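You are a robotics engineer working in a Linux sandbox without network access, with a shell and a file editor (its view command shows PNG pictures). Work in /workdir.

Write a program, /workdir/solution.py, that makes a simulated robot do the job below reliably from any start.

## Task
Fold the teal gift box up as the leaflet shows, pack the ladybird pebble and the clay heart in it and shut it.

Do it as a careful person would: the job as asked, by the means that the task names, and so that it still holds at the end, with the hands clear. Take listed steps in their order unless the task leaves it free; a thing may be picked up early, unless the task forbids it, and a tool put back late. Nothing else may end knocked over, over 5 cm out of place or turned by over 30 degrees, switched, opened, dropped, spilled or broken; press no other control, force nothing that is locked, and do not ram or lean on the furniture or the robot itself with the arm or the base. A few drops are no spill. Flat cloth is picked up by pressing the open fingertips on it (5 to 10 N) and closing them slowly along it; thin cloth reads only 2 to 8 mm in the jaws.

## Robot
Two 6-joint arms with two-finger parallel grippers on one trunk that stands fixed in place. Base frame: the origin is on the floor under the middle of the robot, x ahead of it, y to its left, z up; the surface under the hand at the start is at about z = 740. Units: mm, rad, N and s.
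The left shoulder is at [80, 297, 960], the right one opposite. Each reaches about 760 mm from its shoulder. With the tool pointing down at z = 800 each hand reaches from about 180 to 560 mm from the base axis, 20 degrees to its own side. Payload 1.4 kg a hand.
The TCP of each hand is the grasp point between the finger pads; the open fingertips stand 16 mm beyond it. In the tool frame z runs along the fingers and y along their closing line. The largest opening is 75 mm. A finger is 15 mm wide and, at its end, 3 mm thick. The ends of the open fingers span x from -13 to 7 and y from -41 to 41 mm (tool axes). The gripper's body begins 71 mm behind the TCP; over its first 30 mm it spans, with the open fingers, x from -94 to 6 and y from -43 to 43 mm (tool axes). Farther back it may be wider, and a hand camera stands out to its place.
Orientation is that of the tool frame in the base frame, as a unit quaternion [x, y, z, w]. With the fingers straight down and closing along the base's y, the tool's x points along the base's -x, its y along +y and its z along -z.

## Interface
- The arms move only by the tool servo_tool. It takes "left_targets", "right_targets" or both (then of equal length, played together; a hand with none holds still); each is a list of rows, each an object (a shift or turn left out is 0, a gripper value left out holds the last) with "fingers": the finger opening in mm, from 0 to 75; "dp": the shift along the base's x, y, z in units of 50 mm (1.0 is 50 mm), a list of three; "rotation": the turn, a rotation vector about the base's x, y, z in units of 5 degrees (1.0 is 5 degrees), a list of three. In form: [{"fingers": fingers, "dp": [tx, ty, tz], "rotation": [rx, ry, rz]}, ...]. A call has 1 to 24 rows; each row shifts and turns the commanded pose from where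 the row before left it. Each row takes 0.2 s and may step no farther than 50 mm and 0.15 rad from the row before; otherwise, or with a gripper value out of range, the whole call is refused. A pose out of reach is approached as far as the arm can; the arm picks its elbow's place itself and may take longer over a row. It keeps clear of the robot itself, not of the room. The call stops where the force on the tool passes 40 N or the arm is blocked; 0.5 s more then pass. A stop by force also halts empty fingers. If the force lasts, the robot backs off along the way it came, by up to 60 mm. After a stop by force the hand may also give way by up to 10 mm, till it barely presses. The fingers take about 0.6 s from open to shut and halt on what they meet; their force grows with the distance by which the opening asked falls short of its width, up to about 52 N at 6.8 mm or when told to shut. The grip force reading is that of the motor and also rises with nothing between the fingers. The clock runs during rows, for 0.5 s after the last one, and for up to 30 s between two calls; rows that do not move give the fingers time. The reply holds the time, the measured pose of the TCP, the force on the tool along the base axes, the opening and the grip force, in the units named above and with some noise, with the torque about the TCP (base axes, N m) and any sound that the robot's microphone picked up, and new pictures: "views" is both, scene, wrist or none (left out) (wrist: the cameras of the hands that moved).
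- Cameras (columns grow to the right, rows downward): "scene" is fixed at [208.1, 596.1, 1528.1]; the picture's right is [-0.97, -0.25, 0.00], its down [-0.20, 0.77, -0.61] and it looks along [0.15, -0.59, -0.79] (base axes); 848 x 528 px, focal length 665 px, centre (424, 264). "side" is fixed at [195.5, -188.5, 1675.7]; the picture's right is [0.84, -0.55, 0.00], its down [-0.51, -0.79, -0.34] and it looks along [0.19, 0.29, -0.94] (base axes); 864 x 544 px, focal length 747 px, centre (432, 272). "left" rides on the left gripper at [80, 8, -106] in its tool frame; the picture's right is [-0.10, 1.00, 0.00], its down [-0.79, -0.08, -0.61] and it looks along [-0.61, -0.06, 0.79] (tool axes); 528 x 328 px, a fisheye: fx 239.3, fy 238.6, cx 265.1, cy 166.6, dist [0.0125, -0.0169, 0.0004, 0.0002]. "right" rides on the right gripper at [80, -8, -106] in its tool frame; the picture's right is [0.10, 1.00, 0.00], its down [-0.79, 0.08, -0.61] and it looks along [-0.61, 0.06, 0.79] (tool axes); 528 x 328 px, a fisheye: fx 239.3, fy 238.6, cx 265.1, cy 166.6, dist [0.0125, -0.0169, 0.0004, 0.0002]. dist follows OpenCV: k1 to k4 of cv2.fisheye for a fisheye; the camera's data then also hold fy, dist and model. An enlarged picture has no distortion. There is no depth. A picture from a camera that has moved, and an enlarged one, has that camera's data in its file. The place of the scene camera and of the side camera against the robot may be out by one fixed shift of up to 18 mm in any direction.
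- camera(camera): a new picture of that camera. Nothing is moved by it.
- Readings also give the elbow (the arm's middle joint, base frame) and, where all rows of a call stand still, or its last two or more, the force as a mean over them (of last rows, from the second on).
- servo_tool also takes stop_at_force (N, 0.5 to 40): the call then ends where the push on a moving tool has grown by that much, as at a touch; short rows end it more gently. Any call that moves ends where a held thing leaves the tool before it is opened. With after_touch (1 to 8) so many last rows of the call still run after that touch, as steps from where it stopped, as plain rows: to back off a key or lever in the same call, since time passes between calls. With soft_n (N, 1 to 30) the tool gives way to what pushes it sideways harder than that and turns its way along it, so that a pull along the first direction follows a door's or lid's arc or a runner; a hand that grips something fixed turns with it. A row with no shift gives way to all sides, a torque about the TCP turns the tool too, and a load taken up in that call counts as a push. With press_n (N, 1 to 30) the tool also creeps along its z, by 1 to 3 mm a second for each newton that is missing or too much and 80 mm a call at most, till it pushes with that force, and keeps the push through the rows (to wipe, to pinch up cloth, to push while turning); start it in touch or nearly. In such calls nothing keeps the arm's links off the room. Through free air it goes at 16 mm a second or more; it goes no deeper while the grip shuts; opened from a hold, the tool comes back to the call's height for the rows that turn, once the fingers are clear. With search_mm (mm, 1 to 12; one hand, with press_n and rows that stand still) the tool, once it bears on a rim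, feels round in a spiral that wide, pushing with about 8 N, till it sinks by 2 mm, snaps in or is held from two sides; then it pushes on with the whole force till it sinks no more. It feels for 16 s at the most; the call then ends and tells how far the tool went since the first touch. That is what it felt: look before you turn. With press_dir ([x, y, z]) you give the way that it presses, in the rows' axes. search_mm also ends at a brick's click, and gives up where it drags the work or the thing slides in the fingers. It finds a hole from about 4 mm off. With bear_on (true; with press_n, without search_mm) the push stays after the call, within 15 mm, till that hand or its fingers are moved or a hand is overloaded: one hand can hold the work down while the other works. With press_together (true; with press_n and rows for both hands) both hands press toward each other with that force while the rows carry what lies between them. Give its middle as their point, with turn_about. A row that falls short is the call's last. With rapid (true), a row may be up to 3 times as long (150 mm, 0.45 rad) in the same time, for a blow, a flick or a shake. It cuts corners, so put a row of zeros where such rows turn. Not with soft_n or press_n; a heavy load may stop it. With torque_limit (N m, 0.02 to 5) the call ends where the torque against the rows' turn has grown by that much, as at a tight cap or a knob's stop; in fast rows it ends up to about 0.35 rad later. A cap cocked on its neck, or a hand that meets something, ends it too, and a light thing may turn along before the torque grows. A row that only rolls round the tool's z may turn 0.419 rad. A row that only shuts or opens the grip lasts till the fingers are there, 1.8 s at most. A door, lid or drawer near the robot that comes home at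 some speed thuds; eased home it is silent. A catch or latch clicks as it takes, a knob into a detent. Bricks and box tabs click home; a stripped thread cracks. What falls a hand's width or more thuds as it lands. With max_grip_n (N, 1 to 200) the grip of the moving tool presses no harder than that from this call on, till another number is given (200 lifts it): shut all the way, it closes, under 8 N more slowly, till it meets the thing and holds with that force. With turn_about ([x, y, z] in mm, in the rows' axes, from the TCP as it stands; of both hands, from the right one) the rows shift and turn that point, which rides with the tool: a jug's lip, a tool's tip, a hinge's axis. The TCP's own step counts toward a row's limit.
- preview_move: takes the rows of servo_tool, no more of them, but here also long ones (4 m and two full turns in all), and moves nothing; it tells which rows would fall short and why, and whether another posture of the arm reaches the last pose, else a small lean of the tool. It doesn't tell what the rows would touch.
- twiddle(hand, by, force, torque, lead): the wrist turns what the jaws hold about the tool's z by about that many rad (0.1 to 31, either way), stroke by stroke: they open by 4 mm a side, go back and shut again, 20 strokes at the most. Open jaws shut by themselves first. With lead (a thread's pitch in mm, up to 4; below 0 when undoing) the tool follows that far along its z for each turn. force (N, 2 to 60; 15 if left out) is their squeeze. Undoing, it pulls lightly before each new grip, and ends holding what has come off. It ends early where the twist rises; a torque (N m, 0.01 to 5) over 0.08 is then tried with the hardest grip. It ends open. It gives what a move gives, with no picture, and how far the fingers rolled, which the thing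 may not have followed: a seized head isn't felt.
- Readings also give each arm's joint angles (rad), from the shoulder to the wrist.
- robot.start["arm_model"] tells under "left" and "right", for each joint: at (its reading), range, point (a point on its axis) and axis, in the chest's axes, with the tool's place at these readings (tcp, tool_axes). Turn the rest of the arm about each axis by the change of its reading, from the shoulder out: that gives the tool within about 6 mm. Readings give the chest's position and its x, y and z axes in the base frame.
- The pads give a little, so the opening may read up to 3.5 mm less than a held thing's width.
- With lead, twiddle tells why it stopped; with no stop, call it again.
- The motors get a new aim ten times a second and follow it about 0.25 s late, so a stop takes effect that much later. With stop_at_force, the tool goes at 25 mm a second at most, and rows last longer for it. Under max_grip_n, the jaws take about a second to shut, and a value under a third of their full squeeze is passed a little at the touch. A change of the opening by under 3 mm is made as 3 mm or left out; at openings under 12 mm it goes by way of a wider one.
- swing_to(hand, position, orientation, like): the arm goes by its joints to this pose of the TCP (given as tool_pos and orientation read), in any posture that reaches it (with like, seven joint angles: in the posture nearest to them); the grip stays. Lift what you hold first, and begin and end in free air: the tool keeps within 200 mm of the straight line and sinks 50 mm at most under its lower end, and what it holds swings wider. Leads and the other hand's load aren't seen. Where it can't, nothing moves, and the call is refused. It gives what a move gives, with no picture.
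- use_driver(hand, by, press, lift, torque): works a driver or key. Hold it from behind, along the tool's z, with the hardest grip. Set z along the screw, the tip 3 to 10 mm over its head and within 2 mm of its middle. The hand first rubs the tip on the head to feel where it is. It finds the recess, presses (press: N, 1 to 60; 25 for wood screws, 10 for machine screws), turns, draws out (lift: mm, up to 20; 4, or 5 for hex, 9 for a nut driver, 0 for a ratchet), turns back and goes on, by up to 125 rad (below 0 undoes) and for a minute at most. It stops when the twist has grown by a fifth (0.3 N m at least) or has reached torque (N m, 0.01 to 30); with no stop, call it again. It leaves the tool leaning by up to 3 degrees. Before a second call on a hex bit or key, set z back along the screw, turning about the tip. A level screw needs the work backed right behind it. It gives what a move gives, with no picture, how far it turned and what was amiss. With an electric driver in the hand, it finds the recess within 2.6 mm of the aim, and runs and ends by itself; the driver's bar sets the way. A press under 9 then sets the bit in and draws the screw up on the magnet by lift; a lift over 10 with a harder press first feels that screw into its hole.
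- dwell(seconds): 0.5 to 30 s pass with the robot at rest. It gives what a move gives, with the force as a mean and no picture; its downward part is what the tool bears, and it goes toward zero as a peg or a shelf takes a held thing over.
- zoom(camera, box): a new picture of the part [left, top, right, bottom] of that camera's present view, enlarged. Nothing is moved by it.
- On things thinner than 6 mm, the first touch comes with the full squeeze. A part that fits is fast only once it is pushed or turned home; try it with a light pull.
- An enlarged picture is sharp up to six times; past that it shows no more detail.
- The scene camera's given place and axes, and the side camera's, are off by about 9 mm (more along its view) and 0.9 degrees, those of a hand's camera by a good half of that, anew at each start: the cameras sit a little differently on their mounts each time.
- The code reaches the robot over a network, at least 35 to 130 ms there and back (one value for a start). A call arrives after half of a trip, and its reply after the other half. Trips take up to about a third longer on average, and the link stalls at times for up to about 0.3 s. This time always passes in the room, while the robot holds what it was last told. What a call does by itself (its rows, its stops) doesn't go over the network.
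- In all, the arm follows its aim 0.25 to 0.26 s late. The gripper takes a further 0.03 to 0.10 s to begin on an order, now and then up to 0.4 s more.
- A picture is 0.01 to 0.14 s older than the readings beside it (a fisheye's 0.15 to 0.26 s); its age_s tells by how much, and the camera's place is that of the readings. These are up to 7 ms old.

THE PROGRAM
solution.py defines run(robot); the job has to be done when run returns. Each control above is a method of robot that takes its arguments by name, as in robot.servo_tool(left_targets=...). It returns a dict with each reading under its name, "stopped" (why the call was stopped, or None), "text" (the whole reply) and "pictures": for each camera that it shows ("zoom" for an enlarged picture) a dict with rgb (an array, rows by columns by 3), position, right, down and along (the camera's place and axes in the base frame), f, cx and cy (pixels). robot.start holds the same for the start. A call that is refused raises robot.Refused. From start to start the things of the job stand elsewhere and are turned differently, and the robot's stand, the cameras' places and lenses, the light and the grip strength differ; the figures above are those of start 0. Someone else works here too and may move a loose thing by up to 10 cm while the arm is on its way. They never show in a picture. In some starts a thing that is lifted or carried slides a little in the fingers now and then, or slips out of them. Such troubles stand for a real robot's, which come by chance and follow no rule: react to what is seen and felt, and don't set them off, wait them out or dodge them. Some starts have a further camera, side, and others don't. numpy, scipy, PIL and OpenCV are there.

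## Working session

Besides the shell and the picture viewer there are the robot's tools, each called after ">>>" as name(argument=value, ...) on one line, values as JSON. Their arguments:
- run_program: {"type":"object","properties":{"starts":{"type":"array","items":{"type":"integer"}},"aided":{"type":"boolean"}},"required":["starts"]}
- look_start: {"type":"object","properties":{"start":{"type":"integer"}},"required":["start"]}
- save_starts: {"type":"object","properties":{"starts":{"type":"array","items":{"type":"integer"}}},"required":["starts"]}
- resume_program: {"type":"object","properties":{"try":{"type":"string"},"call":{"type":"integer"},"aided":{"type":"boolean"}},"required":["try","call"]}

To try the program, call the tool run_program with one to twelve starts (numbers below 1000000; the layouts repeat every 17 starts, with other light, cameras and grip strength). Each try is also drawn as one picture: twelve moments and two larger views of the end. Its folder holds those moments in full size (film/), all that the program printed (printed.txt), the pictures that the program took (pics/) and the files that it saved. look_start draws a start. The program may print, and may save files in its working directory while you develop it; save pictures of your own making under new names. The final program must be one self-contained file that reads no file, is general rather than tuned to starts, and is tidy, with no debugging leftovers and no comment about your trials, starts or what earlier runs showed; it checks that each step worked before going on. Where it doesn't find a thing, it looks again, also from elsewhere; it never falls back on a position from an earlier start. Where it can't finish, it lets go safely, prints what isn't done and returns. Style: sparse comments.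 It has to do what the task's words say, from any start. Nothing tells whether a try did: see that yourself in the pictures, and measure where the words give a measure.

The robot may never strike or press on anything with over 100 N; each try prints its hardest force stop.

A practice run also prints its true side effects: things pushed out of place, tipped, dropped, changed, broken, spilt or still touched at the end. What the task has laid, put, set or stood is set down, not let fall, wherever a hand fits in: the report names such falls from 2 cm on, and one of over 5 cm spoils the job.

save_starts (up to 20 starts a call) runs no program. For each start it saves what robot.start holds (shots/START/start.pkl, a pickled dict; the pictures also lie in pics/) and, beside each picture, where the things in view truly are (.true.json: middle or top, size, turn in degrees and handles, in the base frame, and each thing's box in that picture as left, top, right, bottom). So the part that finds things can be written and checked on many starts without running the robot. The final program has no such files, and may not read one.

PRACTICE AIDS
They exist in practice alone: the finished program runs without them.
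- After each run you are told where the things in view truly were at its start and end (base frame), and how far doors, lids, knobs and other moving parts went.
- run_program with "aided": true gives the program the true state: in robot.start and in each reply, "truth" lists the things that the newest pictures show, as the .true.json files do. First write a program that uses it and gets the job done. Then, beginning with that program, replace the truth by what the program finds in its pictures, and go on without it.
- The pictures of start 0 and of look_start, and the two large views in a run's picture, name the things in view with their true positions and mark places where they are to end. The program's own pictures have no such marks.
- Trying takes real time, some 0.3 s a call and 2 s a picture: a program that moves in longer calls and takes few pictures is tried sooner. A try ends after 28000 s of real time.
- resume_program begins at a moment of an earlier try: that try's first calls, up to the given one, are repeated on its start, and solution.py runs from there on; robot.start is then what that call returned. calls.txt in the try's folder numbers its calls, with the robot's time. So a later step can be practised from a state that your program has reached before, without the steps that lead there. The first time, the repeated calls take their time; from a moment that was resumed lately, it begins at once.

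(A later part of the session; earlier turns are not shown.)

>>> run_program(starts=[36], aided=true)

```text
start 36: the program ran to its end; ended at 8 s after 72 calls; force stops 0; side effects: none; picture: runs/121_start36/film.png
truly, at the start (base frame, mm): teal gift box middle [276.0, 8.0, 741.0], turned -94.0 degrees; ladybird pebble middle [392.0, 143.0, 751.0], turned 69.0 degrees; teal gift box inside top [280.0, 8.0, 743.0], turned -94.0 degrees; clay heart middle [447.0, -345.0, 748.0], turned -122.0 degrees; teal gift box right wall top middle [266.0, -139.0, 741.0], turned to -0.0 degrees (shut 90.0, open 0.0); teal gift box right outer wall middle [268.0, -106.0, 741.0], turned to -0.0 degrees (shut 90.0, open 0.0); teal gift box right inner wall middle [263.0, -172.0, 741.0], turned to -0.0 degrees (shut 90.0, open 0.0); teal gift box right back ear middle [347.0, -99.0, 741.0], turned to 0.0 degrees (shut 90.0, open 0.0); teal gift box left outer wall middle [284.0, 122.0, 741.0], turned to -0.0 degrees (shut 90.0, open 0.0); teal gift box left front ear middle [205.0, 115.0, 741.0], turned to -0.0 degrees (shut 90.0, open 0.0); teal gift box left wall top middle [287.0, 156.0, 741.0], turned to -0.0 degrees (shut 90.0, open 0.0); teal gift box right front ear middle [191.0, -87.0, 741.0], turned to -0.0 degrees (shut 90.0, open 0.0); teal gift box right lid wing middle [426.0, -97.0, 741.0], turned to 0.0 degrees (shut 90.0, open 0.0); teal gift box front wall middle [197.0, 14.0, 741.0], turned to 0.0 degrees (shut 90.0, open 0.0); teal gift box left inner wall middle [289.0, 188.0, 741.0], turned to -0.0 degrees (shut 90.0, open 0.0); teal gift box left back ear middle [361.0, 104.0, 741.0], turned to 0.0 degrees (shut 90.0, open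 0.0)
truly, at the end (base frame, mm): teal gift box middle [276.0, 8.0, 741.0], turned -94.0 degrees; ladybird pebble middle [392.0, 143.0, 751.0], turned 69.0 degrees; teal gift box inside top [280.0, 8.0, 743.0], turned -94.0 degrees; clay heart middle [447.0, -345.0, 748.0], turned -122.0 degrees; teal gift box right wall top middle [266.0, -139.0, 741.0], turned to -0.0 degrees (shut 90.0, open 0.0); teal gift box right outer wall middle [268.0, -106.0, 741.0], turned to -0.0 degrees (shut 90.0, open 0.0); teal gift box right inner wall middle [263.0, -172.0, 741.0], turned to -0.0 degrees (shut 90.0, open 0.0); teal gift box right back ear middle [347.0, -99.0, 741.0], turned to 0.0 degrees (shut 90.0, open 0.0); teal gift box left outer wall middle [284.0, 122.0, 741.0], turned to -0.0 degrees (shut 90.0, open 0.0); teal gift box left front ear middle [205.0, 115.0, 741.0], turned to -0.0 degrees (shut 90.0, open 0.0); teal gift box left wall top middle [287.0, 156.0, 741.0], turned to -0.0 degrees (shut 90.0, open 0.0); teal gift box right front ear middle [191.0, -87.0, 741.0], turned to -0.0 degrees (shut 90.0, open 0.0); teal gift box right lid wing middle [426.0, -97.0, 741.0], turned to 0.0 degrees (shut 90.0, open 0.0); teal gift box front wall middle [197.0, 14.0, 741.0], turned to 0.0 degrees (shut 90.0, open 0.0); teal gift box left inner wall middle [289.0, 188.0, 741.0], turned to -0.0 degrees (shut 90.0, open 0.0); teal gift box left back ear middle [361.0, 104.0, 741.0], turned to 0.0 degrees (shut 90.0, open 0.0)
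truly, parts that move: teal gift box right wall top turns from 90 (shut) to 0 (open) degrees: -0 at the start, -0 to -0 on the way, -0 at the end; teal gift box right outer wall turns from 90 (shut) to 0 (open) degrees: -0 at the start, -0 to -0 on the way, -0 at the end; teal gift box right inner wall turns from 90 (shut) to 0 (open) degrees: -0 at the start, -0 to -0 on the way, -0 at the end; teal gift box right back ear turns from 90 (shut) to 0 (open) degrees: 0 at the start, 0 to 0 on the way, 0 at the end; teal gift box left outer wall turns from 90 (shut) to 0 (open) degrees: -0 at the start, -0 to -0 on the way, -0 at the end; teal gift box left front ear turns from 90 (shut) to 0 (open) degrees: -0 at the start, -0 to -0 on the way, -0 at the end; teal gift box left wall top turns from 90 (shut) to 0 (open) degrees: -0 at the start, -0 to -0 on the way, -0 at the end; teal gift box right front ear turns from 90 (shut) to 0 (open) degrees: -0 at the start, -0 to -0 on the way, -0 at the end
```

```bash
cd /workdir && cat runs/121*/out.txt | cut -c1-700; cp bak/solution_116.py solution.py
```

```text
left hand would fall short: row 11, 12, 13, 14, 15, 16, 17, 18, 19, 20, 21, 22, 23 (row 11: the arm would meet the other arm; short by 3.0 mm and 0.07 rad; another posture of the arm reaches the last pose)
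-1 -14 43 43 6 0 ['0.125', '0.275', '0.275']
-1 -14 43 43 0 0 ['0.150', '0.225', '0.225']
-1 -14 43 43 12 0 ['0.225', '0.225', '0.350']
-1 15 43 35 6 0 ['0.200', '0.425', '0.350']
-1 15 25 43 6 0 ['0.075', '0.250', '0.375']
-1 30 25 46 6 0 ['0.100', '0.250', '0.425']
-1 30 43 46 6 0 ['0.125', '0.350', '0.375']
-1 10 43 52 6 0 ['0.175', '0.275', '0.300']
-1 20 35 55 6 0 ['0.175', '0.225', '0.350']
-1 -25 46 35 6 0 ['0.075', '0.325', '0.275']
-1 -20 40 28 6 0 ['0.175', '0.375', '0.275']
-1 -14 43 43 6 0.05 ['0.200', '0.350', '0.325']
1 -14 43 43 6 0 ['0.325', '0.225', '0.275']
1 -14 43 43 0 0 ['0.150', '0.150', '0.225']
1 -14 43 43 12 0 ['every row is in reach', 'every row is in reach', '0.350']
1 15 43 35 6 0 ['0.225', '0.325', '0.275']
1 15 25 43 6 0 ['0.125', '0.350', '0.300']
1 30 25 46 6 0 ['0.125', '0.300', '0.325']
1 30 43 46 6 0 ['0.175', '0.325', '0.300']
1 10 43 52 6 0 ['0.375', '0.225', '0.275']
1 20 35 55 6 0 ['0.425', '0.275', '0.275']
1 -25 46 35 6 0 ['0.300', '0.200', '0.275']
1 -20 40 28 6 0 ['0.150', '0.275', '0.250']
1 -14 43 43 6 0.05 ['0.375', '0.275', '0.350']
```

```bash
cd /workdir; ls; ls bak | tail -20; cmp solution.py bak/solution_116.py && echo same; diff -rq src bak/src_116; wc -l solution.py src/*
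```

```text
bak
build.sh
dev
dump.py
ed.py
ends.py
final.py
last.sh
lg.py
lk.py
mont.py
pics
runs
sh.sh
shots
sm.py
solution.py
src
start0
t1.py
t10.py
t11.py
t12.py
t13.py
t14.py
t15.py
t16.py
t17.py
t18.py
t19.py
t2.py
t20.py
t21.py
t22.py
t23.py
t24.py
t25.py
t26.py
t27.py
t28.py
t29.py
t3.py
t30.py
t31.py
t4.py
t5.py
t6.py
t7.py
t8.py
t9.py
v
solution_116.py
src_0930
src_111
src_116
src_1200
src_1345
same
  1542 solution.py
   214 src/a_arm.py
    91 src/b_box.py
   172 src/c_view.py
    98 src/c_world.py
   166 src/d_hands.py
   158 src/d_sight.py
   328 src/e_job.py
   327 src/f_job.py
    12 src/g_run.py
  3108 total
```

```bash
cd /workdir; cat src/a_arm.py
```

```text
import re
from contextlib import suppress
from functools import cache, cached_property
from itertools import product

import cv2
import numpy as np
from scipy import ndimage as ndi
from scipy.optimize import least_squares
from scipy.spatial import KDTree
from scipy.spatial.transform import Rotation

NAME = {-1: "left", 1: "right"}
TABLE = 740.0
TIP = np.array([1.0, 0.0, 16.0])
STIFFNESS = np.array([80.0, 80.0, 80.0, 10.0, 10.0, 10.0])
FRICTION = np.radians([0.2, 0.36, 0.44, 0.36, 0.24, 0.28])
BACKLASH = np.radians([0.12, 0.04, 0, 0, 0.04, 0.05])
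SAG = np.radians([0, 0.05, 0.02, 0.45, 0.5, 0])
WEIGHTS = np.triu(np.ones((6, 6))) * np.array([0, 1.47, 0.98, 0.47, 0.4, 0.6]) * 9.81e-3

# Balls (x, y, z, radius) that cover a finger, the rest of the hand and a carried thing, from the fingertips.
FINGER = np.array([(0, 0, -5, 5), (-6, 0, -17, 9), (-3, 0, -33, 9), (-23, 0, -33, 10), (-9, 3, -55, 15), (-36, 3, -55, 16), (-12, 9, -76, 19), (-48, 8, -76, 21)])
PALM = np.array([(x, y, -102, 21) for x in (-13, -45, -77) for y in (-27, 0, 27)] + [(-45, 0, -138, 35), (-45, 0, -178, 40), (22, 0, -115, 12), (48, 0, -122, 14), (88, 0, -132, 32)])
CARGO = np.array([(0, 0, -5, 22)])

inv, norm = np.linalg.inv, np.linalg.norm


class Trouble(Exception):
    pass


def cos(deg):
    return np.cos(np.radians(deg))


def sin(deg):
    return np.sin(np.radians(deg))


def rot(v):
    return cv2.Rodrigues(np.asarray(v, float))[0]


def rotvec(R):
    return Rotation.from_matrix(R).as_rotvec()


def unit(v):
    v = np.asarray(v, float)
    return v / (norm(v, axis=-1, keepdims=True) + 1e-12)


def wrap(deg):
    return (deg + 180) % 360 - 180


def steps(a, b, size):
    return np.linspace(a, b, int(np.ceil(abs(b - a) / size)) + 1)


def frame(p=(0, 0, 0), R=np.eye(3)):
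    T = np.eye(4)
    T[:3, :3], T[:3, 3] = R, p
    return T


def twist(x):
    return frame(x[:3], rot(x[3:6]))


def on_table(x, y, yaw):
    return frame([x, y, TABLE], rot([0, 0, np.radians(yaw)]))


def turn_about(point, axis, deg):
    R = rot(np.radians(deg) * np.asarray(axis))
    return frame(point - R @ point, R)


def apply(T, P):
    return np.asarray(P, float) @ T[:3, :3].T + T[:3, 3]


def blend(A, B, s):
    return frame(A[:3, 3] + s * (B - A)[:3, 3], rot(s * rotvec(B[:3, :3] @ A[:3, :3].T)) @ A[:3, :3])


def tool(point, wrist, camera, side=1):
    """Fingertips at point, with the wrist and the camera that way from them; side -1 mirrors all in x."""
    mirror = np.array([side, 1.0, 1.0])
    z, x = -unit(wrist * mirror), camera * mirror
    x = unit(x - z * (z @ x))
    return frame(point * mirror, np.c_[x, np.cross(z, x), z])


def shifted(T, *by):
    return frame(by) @ T


def backed(T, by):
    return T @ frame([0, 0, -by])


def camera_pose(picture):
    return frame(picture["position"], rot(rotvec(np.c_[picture["right"], picture["down"], picture["along"]])))


class Arm:
    """Kinematics of one arm, as its motors read it and as it truly stands."""

    KEEP = [0, 1, 3, 4, 5, 6]

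    def __init__(self, name, start):
        model, chest = start["arm_model"][name], np.array(start["chest position"])
        self.name = name
        self.at, self.range, point, axis = (np.array(model[k])[self.KEEP] for k in ("at", "range", "point", "axis"))
        self.point, self.axis = point + chest, unit(axis)
        self.tcp = frame(model["tcp"] + chest, rot(rotvec(np.array(model["tool_axes"]).T)))
        self.errors = np.zeros(18)  # joint offsets, arm's foot, camera's mount
        self.read(start)
        self.settle()
        self.mount = inv(self.reading) @ camera_pose(start["pictures"][name])

    def read(self, reply):
        get = lambda key: np.array(reply[f"{self.name}_{key}"])
        self.reading = frame(get("tool_pos"), Rotation.from_quat(get("orientation")).as_matrix())
        self.q = self.solve(self.reading, get("joint angles")[self.KEEP], self.nominal)[0]
        self.opening = float(get("opening"))

    def settle(self):
        self.command, self.aim_q, self.load, self.lead = self.reading, self.q, np.zeros(6), np.zeros(6)

    def nominal(self, q):
        R, t = np.eye(3), np.zeros(3)
        points, axes = np.empty((6, 3)), np.empty((6, 3))
        for j, (p, a) in enumerate(zip(self.point, self.axis)):
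            points[j], axes[j] = R @ p + t, R @ a
            R = R @ rot(a * (q[j] - self.at[j]))
            t = points[j] - R @ p
        return frame(t, R) @ self.tcp, points, axes

    def true(self, q):
        T, points, axes = self.nominal(q)
        centres = np.array([points[0], points[1:3].mean(0), points[2:4].mean(0), *points[4:], apply(T, [-44, 0, -95])])
        lever = WEIGHTS @ centres - WEIGHTS.sum(1)[:, None] * points
        torque = axes[:, 1] * lever[:, 0] - axes[:, 0] * lever[:, 1]
        T, points, axes = self.nominal(q + self.errors[:6] + SAG * torque)
        foot = frame(self.point[0]) @ twist(self.errors[6:12]) @ frame(-self.point[0])
        return foot @ T @ frame(TIP), apply(foot, points), axes @ foot[:3, :3].T

    def camera(self, q):
        return self.true(q)[0] @ frame(-TIP) @ self.mount @ twist(self.errors[12:])

    def solve(self, goal, q, model):
        for _ in range(30):
            T, points, axes = model(q)
            miss = np.r_[goal[:3, 3] - T[:3, 3], 200 * rotvec(goal[:3, :3] @ T[:3, :3].T)]
            if norm(miss) < 0.03:
                break
            J = np.c_[np.cross(axes, T[:3, 3] - points), 200 * axes]
            step = np.linalg.solve(J @ J.T + (20 + miss @ miss / 4) * np.eye(6), J @ miss)
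            q = np.clip(q + step * min(1, 0.5 / np.abs(step).max()), *self.range.T)
        return q, norm(miss)

    def posture(self, goal):
        """Joint angles for goal, or None if the arm can't take it with room to spare."""
        out = apply(goal, [-45, 0, -182]) - self.point[0]
        q, miss = self.solve(goal, np.array([-np.arctan2(out[1], out[0]), 0.8, 1.5, 0.8, 1.57, 0]), self.true)
        spare = min(*(q - self.range[:, 0]), *(self.range[:, 1] - q))
        bulk = apply(goal, [[88, 0, -132], [-45, 0, -110], [-45, 0, -182]])
        near_trunk = (bulk[:, 0] < [203, 240, 230]) & (bulk[:, 2] < 950)
        cramped = near_trunk.any() or norm((bulk[0] - self.point[0])[:2]) < 120
        return q if miss < 1 and spare > 0.08 and q[2] > 0.55 and not cramped else None

    def balls(self, q, opening, carrying=False):
        T, points, axes = self.true(q)
        finger = FINGER + (0, opening / 2, 0, 0)
        hand = np.r_[finger, finger * (1, -1, 1, 1), PALM, CARGO[:carrying]]
        links = [apply(T, [-45, 0, -182]) + 68 * axes[4], *np.linspace(points[3], points[2], 5)]
        return np.c_[np.r_[apply(T, hand[:, :3]), links], np.r_[hand[:, 3], [40] * 6]]

    @property
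    def pose(self):
        return self.true(self.q)[0]

    @property
    def aim(self):
        return self.true(self.aim_q)[0]

    @property
    def torque(self):
        T, points, axes = self.true(self.aim_q)
        return np.c_[np.cross(axes, T[:3, 3] - points), axes] @ self.load / 1000

    @property
    def links(self):
        return self.q - BACKLASH * self.lead / FRICTION - 1.35 * SAG * self.torque

    def target(self, goal, load):
        """The command that brings the tips to goal and has the soft joints push there with load."""
        q = self.solve(goal, self.aim_q, self.true)[0]
        self.lead = np.clip(self.lead + 1.6 * (q - self.aim_q), -FRICTION, FRICTION)
        self.aim_q, self.load = q, load
        return self.nominal(q + self.lead + self.torque * (1 / STIFFNESS + SAG))[0]

    def row(self, target, opening):
        old, new = self.command, self.command if target is None else target
        shift, turn = (new - old)[:3, 3], rotvec(new[:3, :3] @ old[:3, :3].T)
        part = 1 / max(1, norm(shift) / 49, norm(turn) / 0.148)
        self.command = blend(old, new, part)
        row = {"dp": (part * shift / 50).tolist(), "rotation": (part * np.degrees(turn) / 5).tolist()}
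        return row if opening is None else dict(row, fingers=float(opening))
```

```bash
cd /workdir; cat src/d_hands.py; cat src/g_run.py
```

```text
class Hands:
    """Moves the fingertips through poses given in the frame of the box."""

    def __init__(self, robot):
        self.robot = robot
        self.arms = {side: Arm(name, robot.start) for side, name in NAME.items()}
        self.place = np.zeros(3)
        self.angles = dict.fromkeys(HINGES, 0.0)
        self.latching, self.latched = None, set()
        self.bearing, self.adrift = None, set()

    @property
    def box(self):
        return on_table(*self.place)

    def call(self, name, **arguments):
        reply = getattr(self.robot, name)(**arguments)
        for arm in self.arms.values():
            arm.read(reply)
        if "click" in reply["text"]:
            self.latched.add(self.latching)
        return reply

    def aim(self, side):
        return inv(self.box) @ self.arms[side].aim

    def pose(self, side):
        return inv(self.box) @ self.arms[side].pose

    def play(self, targets, carrying=False, **options):
        """targets: per side, equally many pairs of command and opening."""
        done = 0
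        if self.bearing in targets:
            self.bearing = None
        while done < (count := max(map(len, targets.values()))):
            rows = {NAME[side] + "_targets": [self.arms[side].row(*t) for t in pairs[done:done + 24]] for side, pairs in targets.items()}
            reply = self.call("servo_tool", **rows, **options)
            why = reply["stopped"] or "out of reach" * ("out of reach" in reply["text"])
            slip = re.search(r"row (\d+).*left the tool", reply["text"])
            done += int(slip[1]) if slip else 24
            if why:
                self.adrift = set(NAME)
            if why and (carrying or not slip):
                for arm in self.arms.values():
                    if reply["stopped"] or arm.name + "_targets" in rows:
                        arm.settle()
                self.bearing = None
                raise Trouble(f"a move was cut short ({why})")
            for side, arm in self.arms.items():
                if slip and side != self.bearing:
                    pairs = targets.get(side, [(arm.command, None)] * count)
                    targets[side], arm.command = pairs[:done] + pairs[done - 1:done] * 2 + pairs[done - 1:], arm.reading

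    def move(self, paths, step=25, **options):
        """paths: per side, poses or (pose, load) or (pose, load, opening); the hands keep in step."""
        targets = {side: [] for side in paths}
        for k in range(max(map(len, paths.values()))):
            legs, count = [], 1
            for side, path in paths.items():
                point, arm = path[min(k, len(path) - 1)], self.arms[side]
                T, load, *opening = point if isinstance(point, tuple) else (point, (0, 0, 0))
                A, B = arm.aim, self.box @ T
                F, G = arm.load, (np.r_[load, 0, 0, 0][:6].reshape(2, 3) @ self.box[:3, :3].T).ravel()
                turn = norm(rotvec(B[:3, :3] @ A[:3, :3].T))
                count = max(count, norm((B - A)[:3, 3]) / step, turn / 0.12 + norm((G - F)[:3]) / 5)
                legs.append((side, A, B, F, G, opening[0] if opening else None))
            for side, A, B, F, G, opening in legs:
                targets[side] += [(self.arms[side].target(blend(A, B, s), F + s * (G - F)), opening) for s in steps(0, 1, 1 / count)[1:]]
        self.play(targets, **options)

    def go(self, side, *path, **options):
        self.move({side: path}, **options)

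    def follow(self, side, path):
        """Plays a path piece by piece, leading the command by as much as the hand trails; tells how far off it ends."""
        lead = np.zeros(3)
        for k in range(0, len(path), 3):
            piece = path[k:k + 3]
            self.go(side, *[(shifted(T, *lead), *rest) for T, *rest in piece], step=12)
            miss = (piece[-1][0] - self.pose(side))[:3, 3]
            self.note("follow", piece[-1][0][:3, 3], "miss", miss, "lead", lead)
            lead = np.clip(lead + 0.6 * miss, -20, 20)
        return norm(miss)

    def room(self, side, postures, opening=0, carrying=False, alone=False):
        """How far the arm stays from everything, for each posture and each of its balls."""
        balls = np.array([self.arms[side].balls(q, opening, carrying) for q in postures])
        P, other = balls[..., :3], self.arms[-side]
        things = self.obstacles if alone else np.r_[self.obstacles, other.balls(other.aim_q, other.opening) + (0, 0, 0, 8)]
        frames = folded(self.angles)
        gaps = [panel.distance(apply(inv(self.box @ frames[name]), P)) for name, panel in PANELS.items()]
        gaps += [P[..., 2] - TABLE, np.maximum(P[..., 0] - 170, P[..., 2] - 900)]
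        gaps += [(norm(P[:, :, None] - things[:, :3], axis=-1) - things[:, 3]).min(-1)]
        return np.min(gaps, 0) - balls[..., 3]

    def route(self, side, goal, opening, carrying):
        """The shortest clear chain of postures to goal, by way of up to two others."""
        arm = self.arms[side]
        ends = [arm.aim_q, arm.posture(goal)]
        if ends[1] is None:
            raise Trouble(f"the {arm.name} arm can't reach {np.round(goal[:3, 3])}")
        first, last = self.room(side, ends, opening, carrying)
        span = lambda a, b: norm((a - b) * (400, 400, 350, 250, 200, 110), axis=-1)

        @cache
        def lack(i, k):
            qs = nodes[i] + np.outer(steps(0, 1, 18 / (1 + span(nodes[i], nodes[k]))), nodes[k] - nodes[i])
            need = np.minimum(first - 8 + 0.08 * span(qs, ends[0])[:, None], last - 8 + 0.08 * span(qs, ends[1])[:, None])
            return max(0, (np.minimum(need, 18) - self.room(side, qs, opening, carrying)).max())

        nodes, near = list(ends), ([], [])
        if not lack(0, 1):
            return ends
        for T, group in zip((arm.aim, goal), near):
            for back, out, up in product((0, 70), (0, 70, 170), (0, 50, 120, 200)):
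                q = arm.posture(shifted(T, -back, -side * out, up))
                if q is not None:
                    group.append(len(nodes))
                    nodes.append(q)
        chains = sorted(((0, i, k, 1) for i, k in product(*near)), key=lambda c: sum(span(nodes[i], nodes[k]) for i, k in zip(c, c[1:])))
        for slack in (0, 6, 12, 20):
            for chain in chains:
                if all(lack(chain[i], chain[i + 1]) <= slack for i in (0, 2, 1)):
                    return [nodes[i] for i in chain]
        raise Trouble(f"the {arm.name} arm has no clear way")

    def swing(self, side, goal, opening=None, carrying=False):
        """A free move, evenly in all joints. The fingers close only at its end, so that they catch nothing."""
        arm, targets = self.arms[side], []
        chain = self.route(side, self.box @ goal, max(arm.opening, opening or 0), carrying)
        for start, end in zip(chain, chain[1:]):
            A, B = arm.true(start)[0], arm.true(end)[0]
            count = 1 + 1.1 * max(norm((B - A)[:3, 3]) / 34, norm(rotvec(B[:3, :3] @ A[:3, :3].T)) / 0.12, np.abs(end - start).max() / 0.12)
            targets += [arm.target(arm.true(start + s * (end - start))[0], np.zeros(6)) for s in [*steps(0, 1, 1 / count)[1:], 1]]
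        late = len(targets) - 3 if (opening or 0) < arm.opening else 0
        self.play({side: [(T, opening if k >= late else None) for k, T in enumerate(targets)]}, carrying)

    def press(self, side, T, force):
        """Builds up a downward push by degrees, and only as long as something bears it."""
        for part in steps(0, force, 2.5):
            self.go(side, (T, (0, 0, -part)))
            self.show("press", side)
            if self.pose(side)[2, 3] < T[2, 3] - 10:
                raise Trouble(f"the {NAME[side]} hand lost its hold")

    def bear(self, side, force):
        """Has the robot itself keep up this hand's push, whatever stops the other hand."""
        self.call("servo_tool", **{NAME[side] + "_targets": [{}] * 3}, press_n=force, press_dir=[0, 0, -1], bear_on=True)
        self.bearing = side
        self.adrift.add(side)

    def resync(self, side):
        """Stops and bearing shift the robot's commanded pose; this sets it back to the known one."""
        arm = self.arms[side]
        turn = Rotation.from_matrix(arm.command[:3, :3]).as_quat()
        with suppress(self.robot.Refused):
            self.call("swing_to", hand=arm.name, position=arm.command[:3, 3].tolist(), orientation=turn.tolist(), like=np.insert(arm.q, 2, 0).tolist())
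            self.adrift.remove(side)

    def grip(self, side, opening, force=200):
        self.play({side: [(None, opening)] * 4}, max_grip_n=force)

    def wait(self, seconds):
        self.call("dwell", seconds=seconds)


def run(robot):
    job, undone = Job(robot), dict(Job.STEPS)
    try:
        for step in Job.STEPS:
            step(job)
            del undone[step]
    except (Trouble, robot.Refused) as trouble:
        print(f"Stopped because {trouble}. Not done: {', '.join(undone.values())}.")
        with suppress(robot.Refused):
            job.clear_hands()
```

```bash
cd /workdir; cat src/e_job.py
```

```text
WALLS = ("front", "back")
SIDE_SPOTS = [(side * 128, 0) for side in NAME]
LOW_SPOTS = SIDE_SPOTS + [(side * x, y) for side in NAME for x, y in ((180, -10), (180, 34), (100, -78), (40, -85))]
SPOTS = LOW_SPOTS + [(side * x, y) for side in NAME for x, y in ((100, 78), (98, 163), (30, 232))]
EAR_WAYS = {
    "back": (((1, -0.25, 1), FRONTWARD), ((0.7, -0.75, 1), (-0.8, -1, 0))),
    "front": (((0.7, -0.3, 1), OUTWARD), ((0.7, 0.05, 1), OUTWARD)),
}


class Folder(Eyes):
    """The single moves that slide and fold the card."""

    def stroke(self, change, spots):
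        """Finds two spots and ways to hold the hands for sliding the blank by change."""
        places = [on_table(*self.place + s * change) for s in steps(0, 1, 1 / max(2, norm(change[:2]) / 14 + abs(change[2]) / 6))]
        tracks = [np.array([apply(B, [*spot, CARD + 1]) for B in places]) for spot in spots]
        tracks = [t for t in tracks if t[:, 0].min() > max(self.table.near_edge + 15, 250)]
        start = self.place

        @cache
        def way(side, i):
            for wrist, camera in (((-0.1, -0.45 * side, 1), (-0.3, -side, 0)), ((-0.35, -0.3 * side, 1), (-1, -0.7 * side, 0)), ((0.1, -0.7 * side, 1), (0.2, -side, 0))):
                path, fits = [tool(p, wrist, camera) for p in tracks[i]], True
                for s in (0, 1, 0.5):
                    q = self.arms[side].posture(shifted(path[int(s * (len(path) - 1))], 0, 0, 25)) if fits else None
                    self.place = start + s * change
                    fits = q is not None and self.room(side, [q], alone=True).min() > 12
                self.place = start
                if fits:
                    return [inv(self.box) @ T for T in path]

        strain = lambda side, i: np.max(norm(tracks[i][:, :2] - (420, -170 * side), axis=1)) ** 2
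        pairs = [(l, r) for l, r in product(range(len(tracks)), repeat=2) if (tracks[l] - tracks[r])[:, 1].min() > 130 and norm(tracks[l][0] - tracks[r][0]) > 190]
        for l, r in sorted(pairs, key=lambda p: strain(-1, p[0]) + strain(1, p[1])):
            if way(-1, l) and way(1, r):
                return {-1: way(-1, l), 1: way(1, r)}

    def slide(self, goal, spots):
        """Presses both hands' tips on the flat card and slides it toward goal."""
        turn = wrap(goal[2] - self.place[2])
        for parts in range(int(abs(turn) / 70) + 1, 9):
            change = turned(goal, self.place[2] + turn / parts) - self.place
            paths = self.stroke(change, spots)
            if paths:
                break
        else:
            raise Trouble("the blank lies out of reach")
        press = np.array([0, 0, -7.0])
        for side, p in paths.items():
            self.swing(side, shifted(p[0], 0, 0, 30), 0)
        self.move({side: [shifted(p[0], 0, 0, 8), p[0], (p[0], press)] for side, p in paths.items()}, step=15)
        for side, p in paths.items():
            ways = [unit((B - A)[:3, 3]) for A, B in zip(p, p[1:])]
            p = [(shifted(T, *4 * way), press + 3.2 * way) for T, way in zip(p[1:], ways)]
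            paths[side] = p + [p[-1], p[-1][0], shifted(p[-1][0], 0, 0, 12), shifted(p[-1][0], 0, 0, 30)]
        self.move(paths)
        self.place = self.place + change

    def rest(self, *sides):
        for side in sides or NAME:
            self.visit(side, ((240, -20, 150), (0.45, -0.1, 1), FRONTWARD), 0)
            if side in self.adrift:
                self.resync(side)

    def hold(self, side, spot, opening, wrist, force=26):
        """Pins the card down with parted fingertips, so that it can't turn either."""
        T = tool((*spot, CARD + 2), wrist, OUTWARD, side)
        if not self.arms[side].load.any():
            self.swing(side, shifted(backed(T, 15), 0, 0, 20), opening)
            self.go(side, shifted(T, 0, 0, 8), T, (T, -force * UP), step=15)

    def let_go(self, side):
        T = self.aim(side)
        self.go(side, T, shifted(backed(T, 15), 0, 0, 20))

    def prise(self, side, name, edge, by, lean=0, gap=4.0, skew=0):
        """One finger presses the card down behind the crease, the other grips the flap's cut edge, and the hand rolls."""
        panel = PANELS[name]
        camera = side * OUTWARD if panel.out[1] else FRONTWARD
        edge = np.array([*edge, CARD])
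        upright = tool(edge + 5.5 * sin(lean) * UP, cos(lean) * UP + sin(lean) * camera, camera)

        def rolled(a, span, at_heel, at_edge, push=0, gap=0):
            heel = edge - (span - gap - 3) * panel.out
            T = turn_about(heel, panel.axis, a - 2.4) @ turn_about(edge, UP, skew) @ shifted(upright, *(gap - span / 2) * panel.out)
            return T, np.r_[-(at_heel + at_edge) * UP - push * panel.out, np.cross(heel - T[:3, 3], (at_edge - at_heel) * UP)]

        T, load = rolled(0, 75, 20, 6, gap=gap)
        self.swing(side, shifted(T, 0, 0, 25), 75)
        self.go(side, shifted(T, 0, 0, 6), T, (T, load), step=10)
        span = 74 - gap
        self.go(side, *[(*rolled(0, span, 23, 4, 3), 0)] * 5, max_grip_n=14)
        with suppress(Trouble):
            for a in steps(6, by, 6):
                self.go(side, *[(*rolled(b, span - b / 10, 28, -3, 4), 0) for b in (a - 4, a - 2, a)], max_grip_n=16)
                self.show("prise", side)
                if self.arms[side].opening < 50:
                    break
            self.wait(1.5)
        self.snap("prise", side)
        T, load = self.aim(side), rolled(a, span, 25, -3, 3)[1]
        self.go(side, (T, load / 2, 75), (T, load / 4), T, shifted(backed(T, 15), 0, 0, 20), max_grip_n=200)

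    def wall_path(self, name, point, wrist, end, forces, bite, openings=(0, 0)):
        """A finger hooks the card's edge at point and then follows its outer face round the wall's hinge."""
        out = PANELS[name].out
        way = lambda a: cos(a) * out + sin(a) * UP
        origin, radius = PANELS[name].hinge + point[0] * OUTWARD, abs(point[1]) - 49
        T, start, path = tool((0, 0, 0), wrist, OUTWARD), self.angles[name], []
        slant = np.degrees(np.arctan2(wrist[2], wrist @ out))
        for a in steps(start, end, min(6, 800 / radius)):
            finger, opening = max(a, slant), round(np.interp(a, (60, 110), openings) / 5) * 5
            tip = origin + radius * way(a) - bite * way(finger) + np.interp(a - slant, (0, 90), (0 if opening else 4, 1.5)) * way(finger - 90)
            tip[2] = max(tip[2], 4)
            tip += T[:3, 1] * np.sign(T[:3, 1] @ way(slant + 90)) * opening / 2
            path.append((shifted(T, *tip), np.interp(a, (start, start + 20, 100), (0, *forces)) * way(finger + 85), opening))
        return shifted(path[0][0], *8 * out), path

    def swing_wall(self, *how):
        before, path = self.wall_path(*how)
        self.swing(1, backed(before, 35), path[0][2])
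        self.go(1, before, *path)
        self.wait(8)
        self.snap("wall")
        back = [T for T, *_ in path[:-13:-1]]
        self.go(1, *back, backed(back[-1], 40))

    def ear_path(self, side, wall):
        """A fingertip takes the ear round low down, where the push has little leverage on the wall."""
        name, sign = (wall + " ear", side), PANELS[wall].out[1]
        first, last = (tool((0, 0, 0), *way, side) for way in EAR_WAYS[wall])
        path = []
        for a in steps(self.angles[name] - 15, 162, 10):
            lean = min(self.angles[wall], 78) + np.interp(a, (-15, 15, 90, 150), (0, 10, 2, -6))
            T = blend(first, last, np.interp(a, (15, 125), (0, 1)))
            ear = folded({wall: lean, name: a})[name]
            push = ear[:3, 2]
            tip = apply(ear, (side * 114, sign * 63, 0)) - push * (np.abs(push @ T[:3, :2]) @ (5.5, 2.7))
            path.append((shifted(T, *tip), push * np.interp(a - self.angles[name], (0, 20, 70), (0, 3, 1.8))))
        return path

    def fold_ear(self, side, wall):
        path = self.ear_path(side, wall)
        self.swing(side, shifted(backed(path[0][0], 30), *16 * PANELS[wall].out), 0)
        self.go(side, shifted(path[0][0], *10 * PANELS[wall].out), *path, step=12)
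        self.wait(4)
        self.snap("ear", side)
        back = [T for T, _ in path[:-11:-1]]
        self.go(side, *back, backed(back[-1], 30))

    def first_roll(self, side):
        """One finger stands the side flap up and takes its edge round over the ears."""
        names = list(flap(side, 0, 0, 0))
        start = np.array([self.angles[name] for name in names])
        bite = np.interp(start[1:].sum(), (25, 70), (12, 45))
        for outer in [start[0], *steps(start[0] + 8, 84, 8)]:
            angles = np.r_[outer, start[1:] + 9 * (outer > start[0])]
            edge, slant = apply(folded(dict(zip(names, angles)))[names[2]], (side * 210.7, 6, 0)), max(angles.sum(), 55)
            x, z = side * edge[0] - bite * cos(slant) + 3 * sin(slant), max(edge[2] - bite * sin(slant) - 3 * cos(slant), 5)
            yield x, 6 + outer / 5, z, 55, 34 + outer / 12, np.interp(outer, (40, 84), (0, 56)), *1.6 * (outer > start[0]) * np.array([-sin(slant), cos(slant)])
        yield from [(46, 26, 88, 62, 42, 64, -1.5, -1), (38, 32, 68, 64, 44, 64, 0, -2), (38, 32, 60, 66, 45, 54, 0, -2)]

    def second_roll(self, side):
        """A side flap that has sprung back is stood up by its outer face."""
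        for outer in steps(self.angles["outer", side] - 6, 90, 7):
            slant, opening = np.interp(outer, (44, 90), (35, 60)), np.interp(outer, (44, 90), (62, 50))
            yield 86 + 44 * cos(outer) - opening * sin(slant), 26, 44 * sin(outer) + opening * cos(slant), slant, 42, opening, -1.5, 0

    def roll_path(self, side):
        """The leading finger turns the inner wall down into the tray, while the other backs the outer wall."""
        outer, top, inner = (self.angles[name] for name in flap(side, 0, 0, 0))
        keys = self.second_roll(side) if outer > 30 and top + inner > 60 else self.first_roll(side)
        path = []
        for x, y, z, slant, lean, opening, *push in [*keys, (41, 32, 46, 70, 45, 50, 0, -2), (50, 32, 28, 80, 46, 38, 0, -1), (60, 32, 18, 90, 46, 28, 0, 0)]:
            middle = x + opening / 2 * sin(slant), y, z - opening / 2 * cos(slant)
            T = tool(middle, (cos(slant), -sin(lean) / cos(lean), sin(slant)), FRONTWARD, side)
            path.append((T, (side * push[0], 0, push[1]), opening))
        return path

    def brace(self, side, walls, bias=0):
        """The fingers' slanted backs bear on the ears' edges and draw them in, which stands the long walls up."""
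        def spots(s, x):
            frames = folded({**self.angles, **{wall: self.angles[wall] * (1 - s) + 91 * s for wall in walls}})
            return np.array([apply(frames[wall + " ear", side], (side * x, (166.5 - 0.6 * x) * PANELS[wall].out[1], 1.5)) for wall in walls])

        x, path = min(range(109, 120), key=lambda x: abs(np.ptp(spots(0, x)[:, 1]) - 78)), []
        shy = 0.3 * ("front" not in walls)  # keeps clear of the lid's wing
        hand = tool((0, 0, 0), (sin(48), 0.1 - shy, cos(48)), (0, -shy, 1), side) @ frame([15.7, 0, 13])
        for s in [*steps(0, 1, 0.15), 1, 1]:
            path.append((shifted(hand, *spots(s, x).mean(0) + (0, bias, 0)), -(5 + 4 * s) * len(walls) * UP, np.clip(np.ptp(spots(s, x)[:, 1]) - 3, 0, 75)))
        self.swing(side, shifted(path[0][0], 0, 0, 25), path[0][2])
        self.go(side, shifted(path[0][0], 0, 0, 6), path[0][0], *path, step=10)

    def steady(self, side, force=6, y=-14, lean=43):
        """Takes hold of a finished side wall."""
        T = tool((79.6, y, 43), (0, -sin(lean), cos(lean)), FRONTWARD, side)
        self.swing(side, shifted(T, 0, -12, 42), 30)
        self.go(side, T, T, step=15)
        self.grip(side, 0, 25)
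        self.go(side, (T, (0, 0, -force)))

    def drag(self, side, place):
        """Moves the tray by a finished side wall."""
        self.steady(side, 0, 15, 35)
        T = inv(self.box) @ on_table(*place) @ self.aim(side)
        self.go(side, T, T, step=12)
        self.place = np.array(place, float)
        self.release(side)

    def release(self, side):
        T = self.aim(side)
        self.go(side, T, T)
        self.grip(side, 30)
        self.go(side, shifted(T, 0, -5, 15), shifted(T, 0, -15, 48), step=15)

    def roll(self, side):
        path = self.roll_path(side)
        before = shifted(path[0][0], 14 * side, 0, 0)
        self.swing(side, backed(before, 30), path[0][2])
        self.go(side, before, *path, step=10)
        self.show("roll", side); self.snap("roll", side, -side)
        if self.arms[side].opening > 42:
            raise Trouble("the side wall jammed")

    def latch(self, side):
        """The palm presses the rolled wall's ridge while the jaws rock its foot across the slot, till the tab clicks."""
        def astride(tilt, force=0, opening=None):
            T = tool((76 + 85 * tilt, 32, 13 if force else 18), (-tilt, -sin(46), cos(46)), FRONTWARD, side)
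            return T, np.r_[-force * UP, np.cross(85 * T[:3, 2], force * UP)], opening

        def check():
            if self.pose(side)[2, 3] > 38:
                raise Trouble("the jaws don't straddle the side wall")

        hold = self.pose(-side), -0.8 * self.arms[-side].load[2]
        if self.aim(side)[2, 3] > 60:
            self.swing(side, shifted(astride(0.05)[0], 0, 0, 62), 26)
            self.go(side, astride(0.05), step=12)
            self.show("astride", side)
            check()
        self.go(side, *[astride(0.05, 0, 20)] * 3, *[astride(0.08, 0, 12)] * 4)
        tilts = (self.arms[side].opening - 7) / 65 + steps(0.015, -0.06, 0.0035)
        for force in (23, 26, 26, 28, 28, 30, 30, 32, 32, 33):
            if side in self.latched:
                break
            try:
                self.go(side, *[astride(tilts[0], f) for f in steps(5, force, 3)], *[astride(tilt, force) for tilt in tilts])
            except Trouble:
                self.go(side, astride(tilts[-1], 5))
                self.press(-side, *hold)
            self.show("latch", side); self.snap("latch", -side)
            check()
            tilts = tilts[::-1]
        self.go(side, *[astride(0.03, f) for f in (*steps(12, 25, 3), *[25] * 6)])
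        self.go(side, astride(0.02), *[astride(0.02, 0, 38)] * 3, shifted(astride(0.02)[0], 0, -8, 80))

    def bend_tuck(self, side, end):
        """Pinches the tuck flap and tips it forward; then the upper finger alone takes it on round."""
        def hand(tuck, lid, force=0):
            follow = np.interp(tuck, (0, 84, 150), (0, 84, 60))
            opening = 3 + 34 * sin(tuck - follow)
            T = folded({**self.angles, "lid": lid, "tuck": tuck})["tuck"] @ turn_about(np.array([0, 237, 0]), OUTWARD, follow - tuck)
            pinch = np.interp(tuck, (65, 84), (1, 0))
            push = np.r_[(1 - pinch) * np.array([0, -cos(max(tuck + lid, 108)), -sin(max(tuck + lid, 108))]) + pinch * np.array([0, 0.45, 0]), 33 * pinch, 0, 0]
            return T @ tool((32, 237, opening / 2), (sin(40), cos(40), 0), OUTWARD, side), force * push, opening if tuck > 84 else None

        T = hand(self.angles["tuck"], self.angles["lid"])[0]
        self.swing(side, backed(T, 48), 36)
        self.go(side, T, T, step=20)
        self.grip(side, 0, 30)
        self.go(side, *[hand(a, -3, np.interp(a, (84, end), (6, 4))) for a in steps(self.angles["tuck"], end, 6)])
        self.wait(4)
        self.show("tuck", side); self.snap("tuck", side, -side)
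        path = [hand(a, -3)[0] for a in steps(end, 110, 8)]
        self.go(side, *path, shifted(path[-1], 0, 0, 15), shifted(backed(path[-1], 55), 0, 0, 10), step=12)

    def fold_wing(self, side, end):
        """One finger takes the wing round, then the jaws squeeze it against the lid."""
        lid = folded(self.angles)["lid"]

        def hand(a, opening):
            return lid @ tool((74 + 33 * cos(a), 146, 34 * sin(a) - 3 * cos(a) - opening / 2), (sin(72), cos(72), 0), OUTWARD, side)

        push = lambda a: np.interp(a, (0, 25, 110, 140), (0, 2.8, 2.8, 0)) * np.array([-side * sin(a), -cos(a), 0])
        path = [(hand(a, opening), push(a), opening) for a in steps(self.angles["wing", side], end, 10) for opening in [np.interp(a, (100, 170), (55, 8))]]
        self.swing(side, shifted(backed(path[0][0], 25), 0, 20, 0), 55)
        self.go(side, shifted(path[0][0], 0, 10, 0), *path, step=12)
        self.wait(4)
        self.show("wing", side); self.snap("wing", side, -side)
        back = [(T, (0, 0, 0), opening) for T, _, opening in path[:-10:-1]]
        self.go(side, *back, backed(back[-1][0], 45))

    def lean_on(self, side):
        """Sets the parted fingertips on a side wall's outer corner, clear of the lid's way."""
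        T = tool((80.5, -10, 59.5), (sin(48), -0.1, cos(48)), FRONTWARD, side)
        self.swing(side, backed(T, 35), 12)
        self.go(side, shifted(T, 3 * side, 0, 8), shifted(T, 2 * side, 0, 0), (T, (0, 0, -6)), (T, (-3 * side, 0, -18)), step=10)

    def shut(self, side, seconds):
        """One fingertip curls the tuck flap in while the other brings the lid down."""
        def hand(heel, lean, opening):
            return tool(heel - opening / 2 * np.array([0, cos(lean), sin(lean)]), (0.5, -sin(lean), cos(lean)), OUTWARD, side)

        start, tuck, path, press = min(self.angles["lid"], 65), self.angles["tuck"], [], []
        for lid, curl in [*product([start], steps(tuck, 118, 8)), *product(steps(start, 69, 4)[1:], [118])]:
            frames, lean = folded({**self.angles, "lid": lid, "tuck": curl}), np.interp(lid, (25, 69), (10, 30)) + (118 - curl) / 8
            front = apply(frames["tuck"], (0, 240, -0.5))
            opening = apply(inv(frames["lid"]), front)[2] / cos(lid - lean) + max(0, 112 - curl) / 3
            heel = front + opening * np.array([0, cos(lean), sin(lean)])
            push = frames["lid"][:3, :3] @ (0, -np.interp(curl - tuck, (0, 45), (1, 2.8)), np.interp(lid - start, (0, 8, 50), (0, 1.8, 2.8)))
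            path.append((hand(heel, lean, opening), push, opening))
        for lid in steps(69, 93, 1):
            lean, wide = np.interp(lid, (69, 73), (30, -2)), np.interp(lid, (69, 71, 74), (opening, opening + 5, 75))
            press.append((hand(apply(turn_about(np.array([0, 49, 62.5]), OUTWARD, lid - 69), heel), lean, wide), (0, 0, -4), wide))
        if start > 62:  # the tuck flap is in already
            path, press = press[5:6], press[6:]
        self.swing(side, shifted(path[0][0], 0, 0, 30), path[0][2])
        self.go(side, shifted(path[0][0], 0, 0, 6), step=12)
        if self.follow(side, path) < 14:
            self.show("shut", side); self.snap("shut", side, -side)
            self.go(side, *press, (press[-1][0], (0, 0, -12)))
            self.wait(seconds)
            self.show("shut", side); self.snap("shut", side, -side)
        T = self.aim(side)
        self.go(side, T, (shifted(T, 0, 0, 50), (0, 0, 0), 75), shifted(press[-1][0], 10 * side, 25, 115))
```

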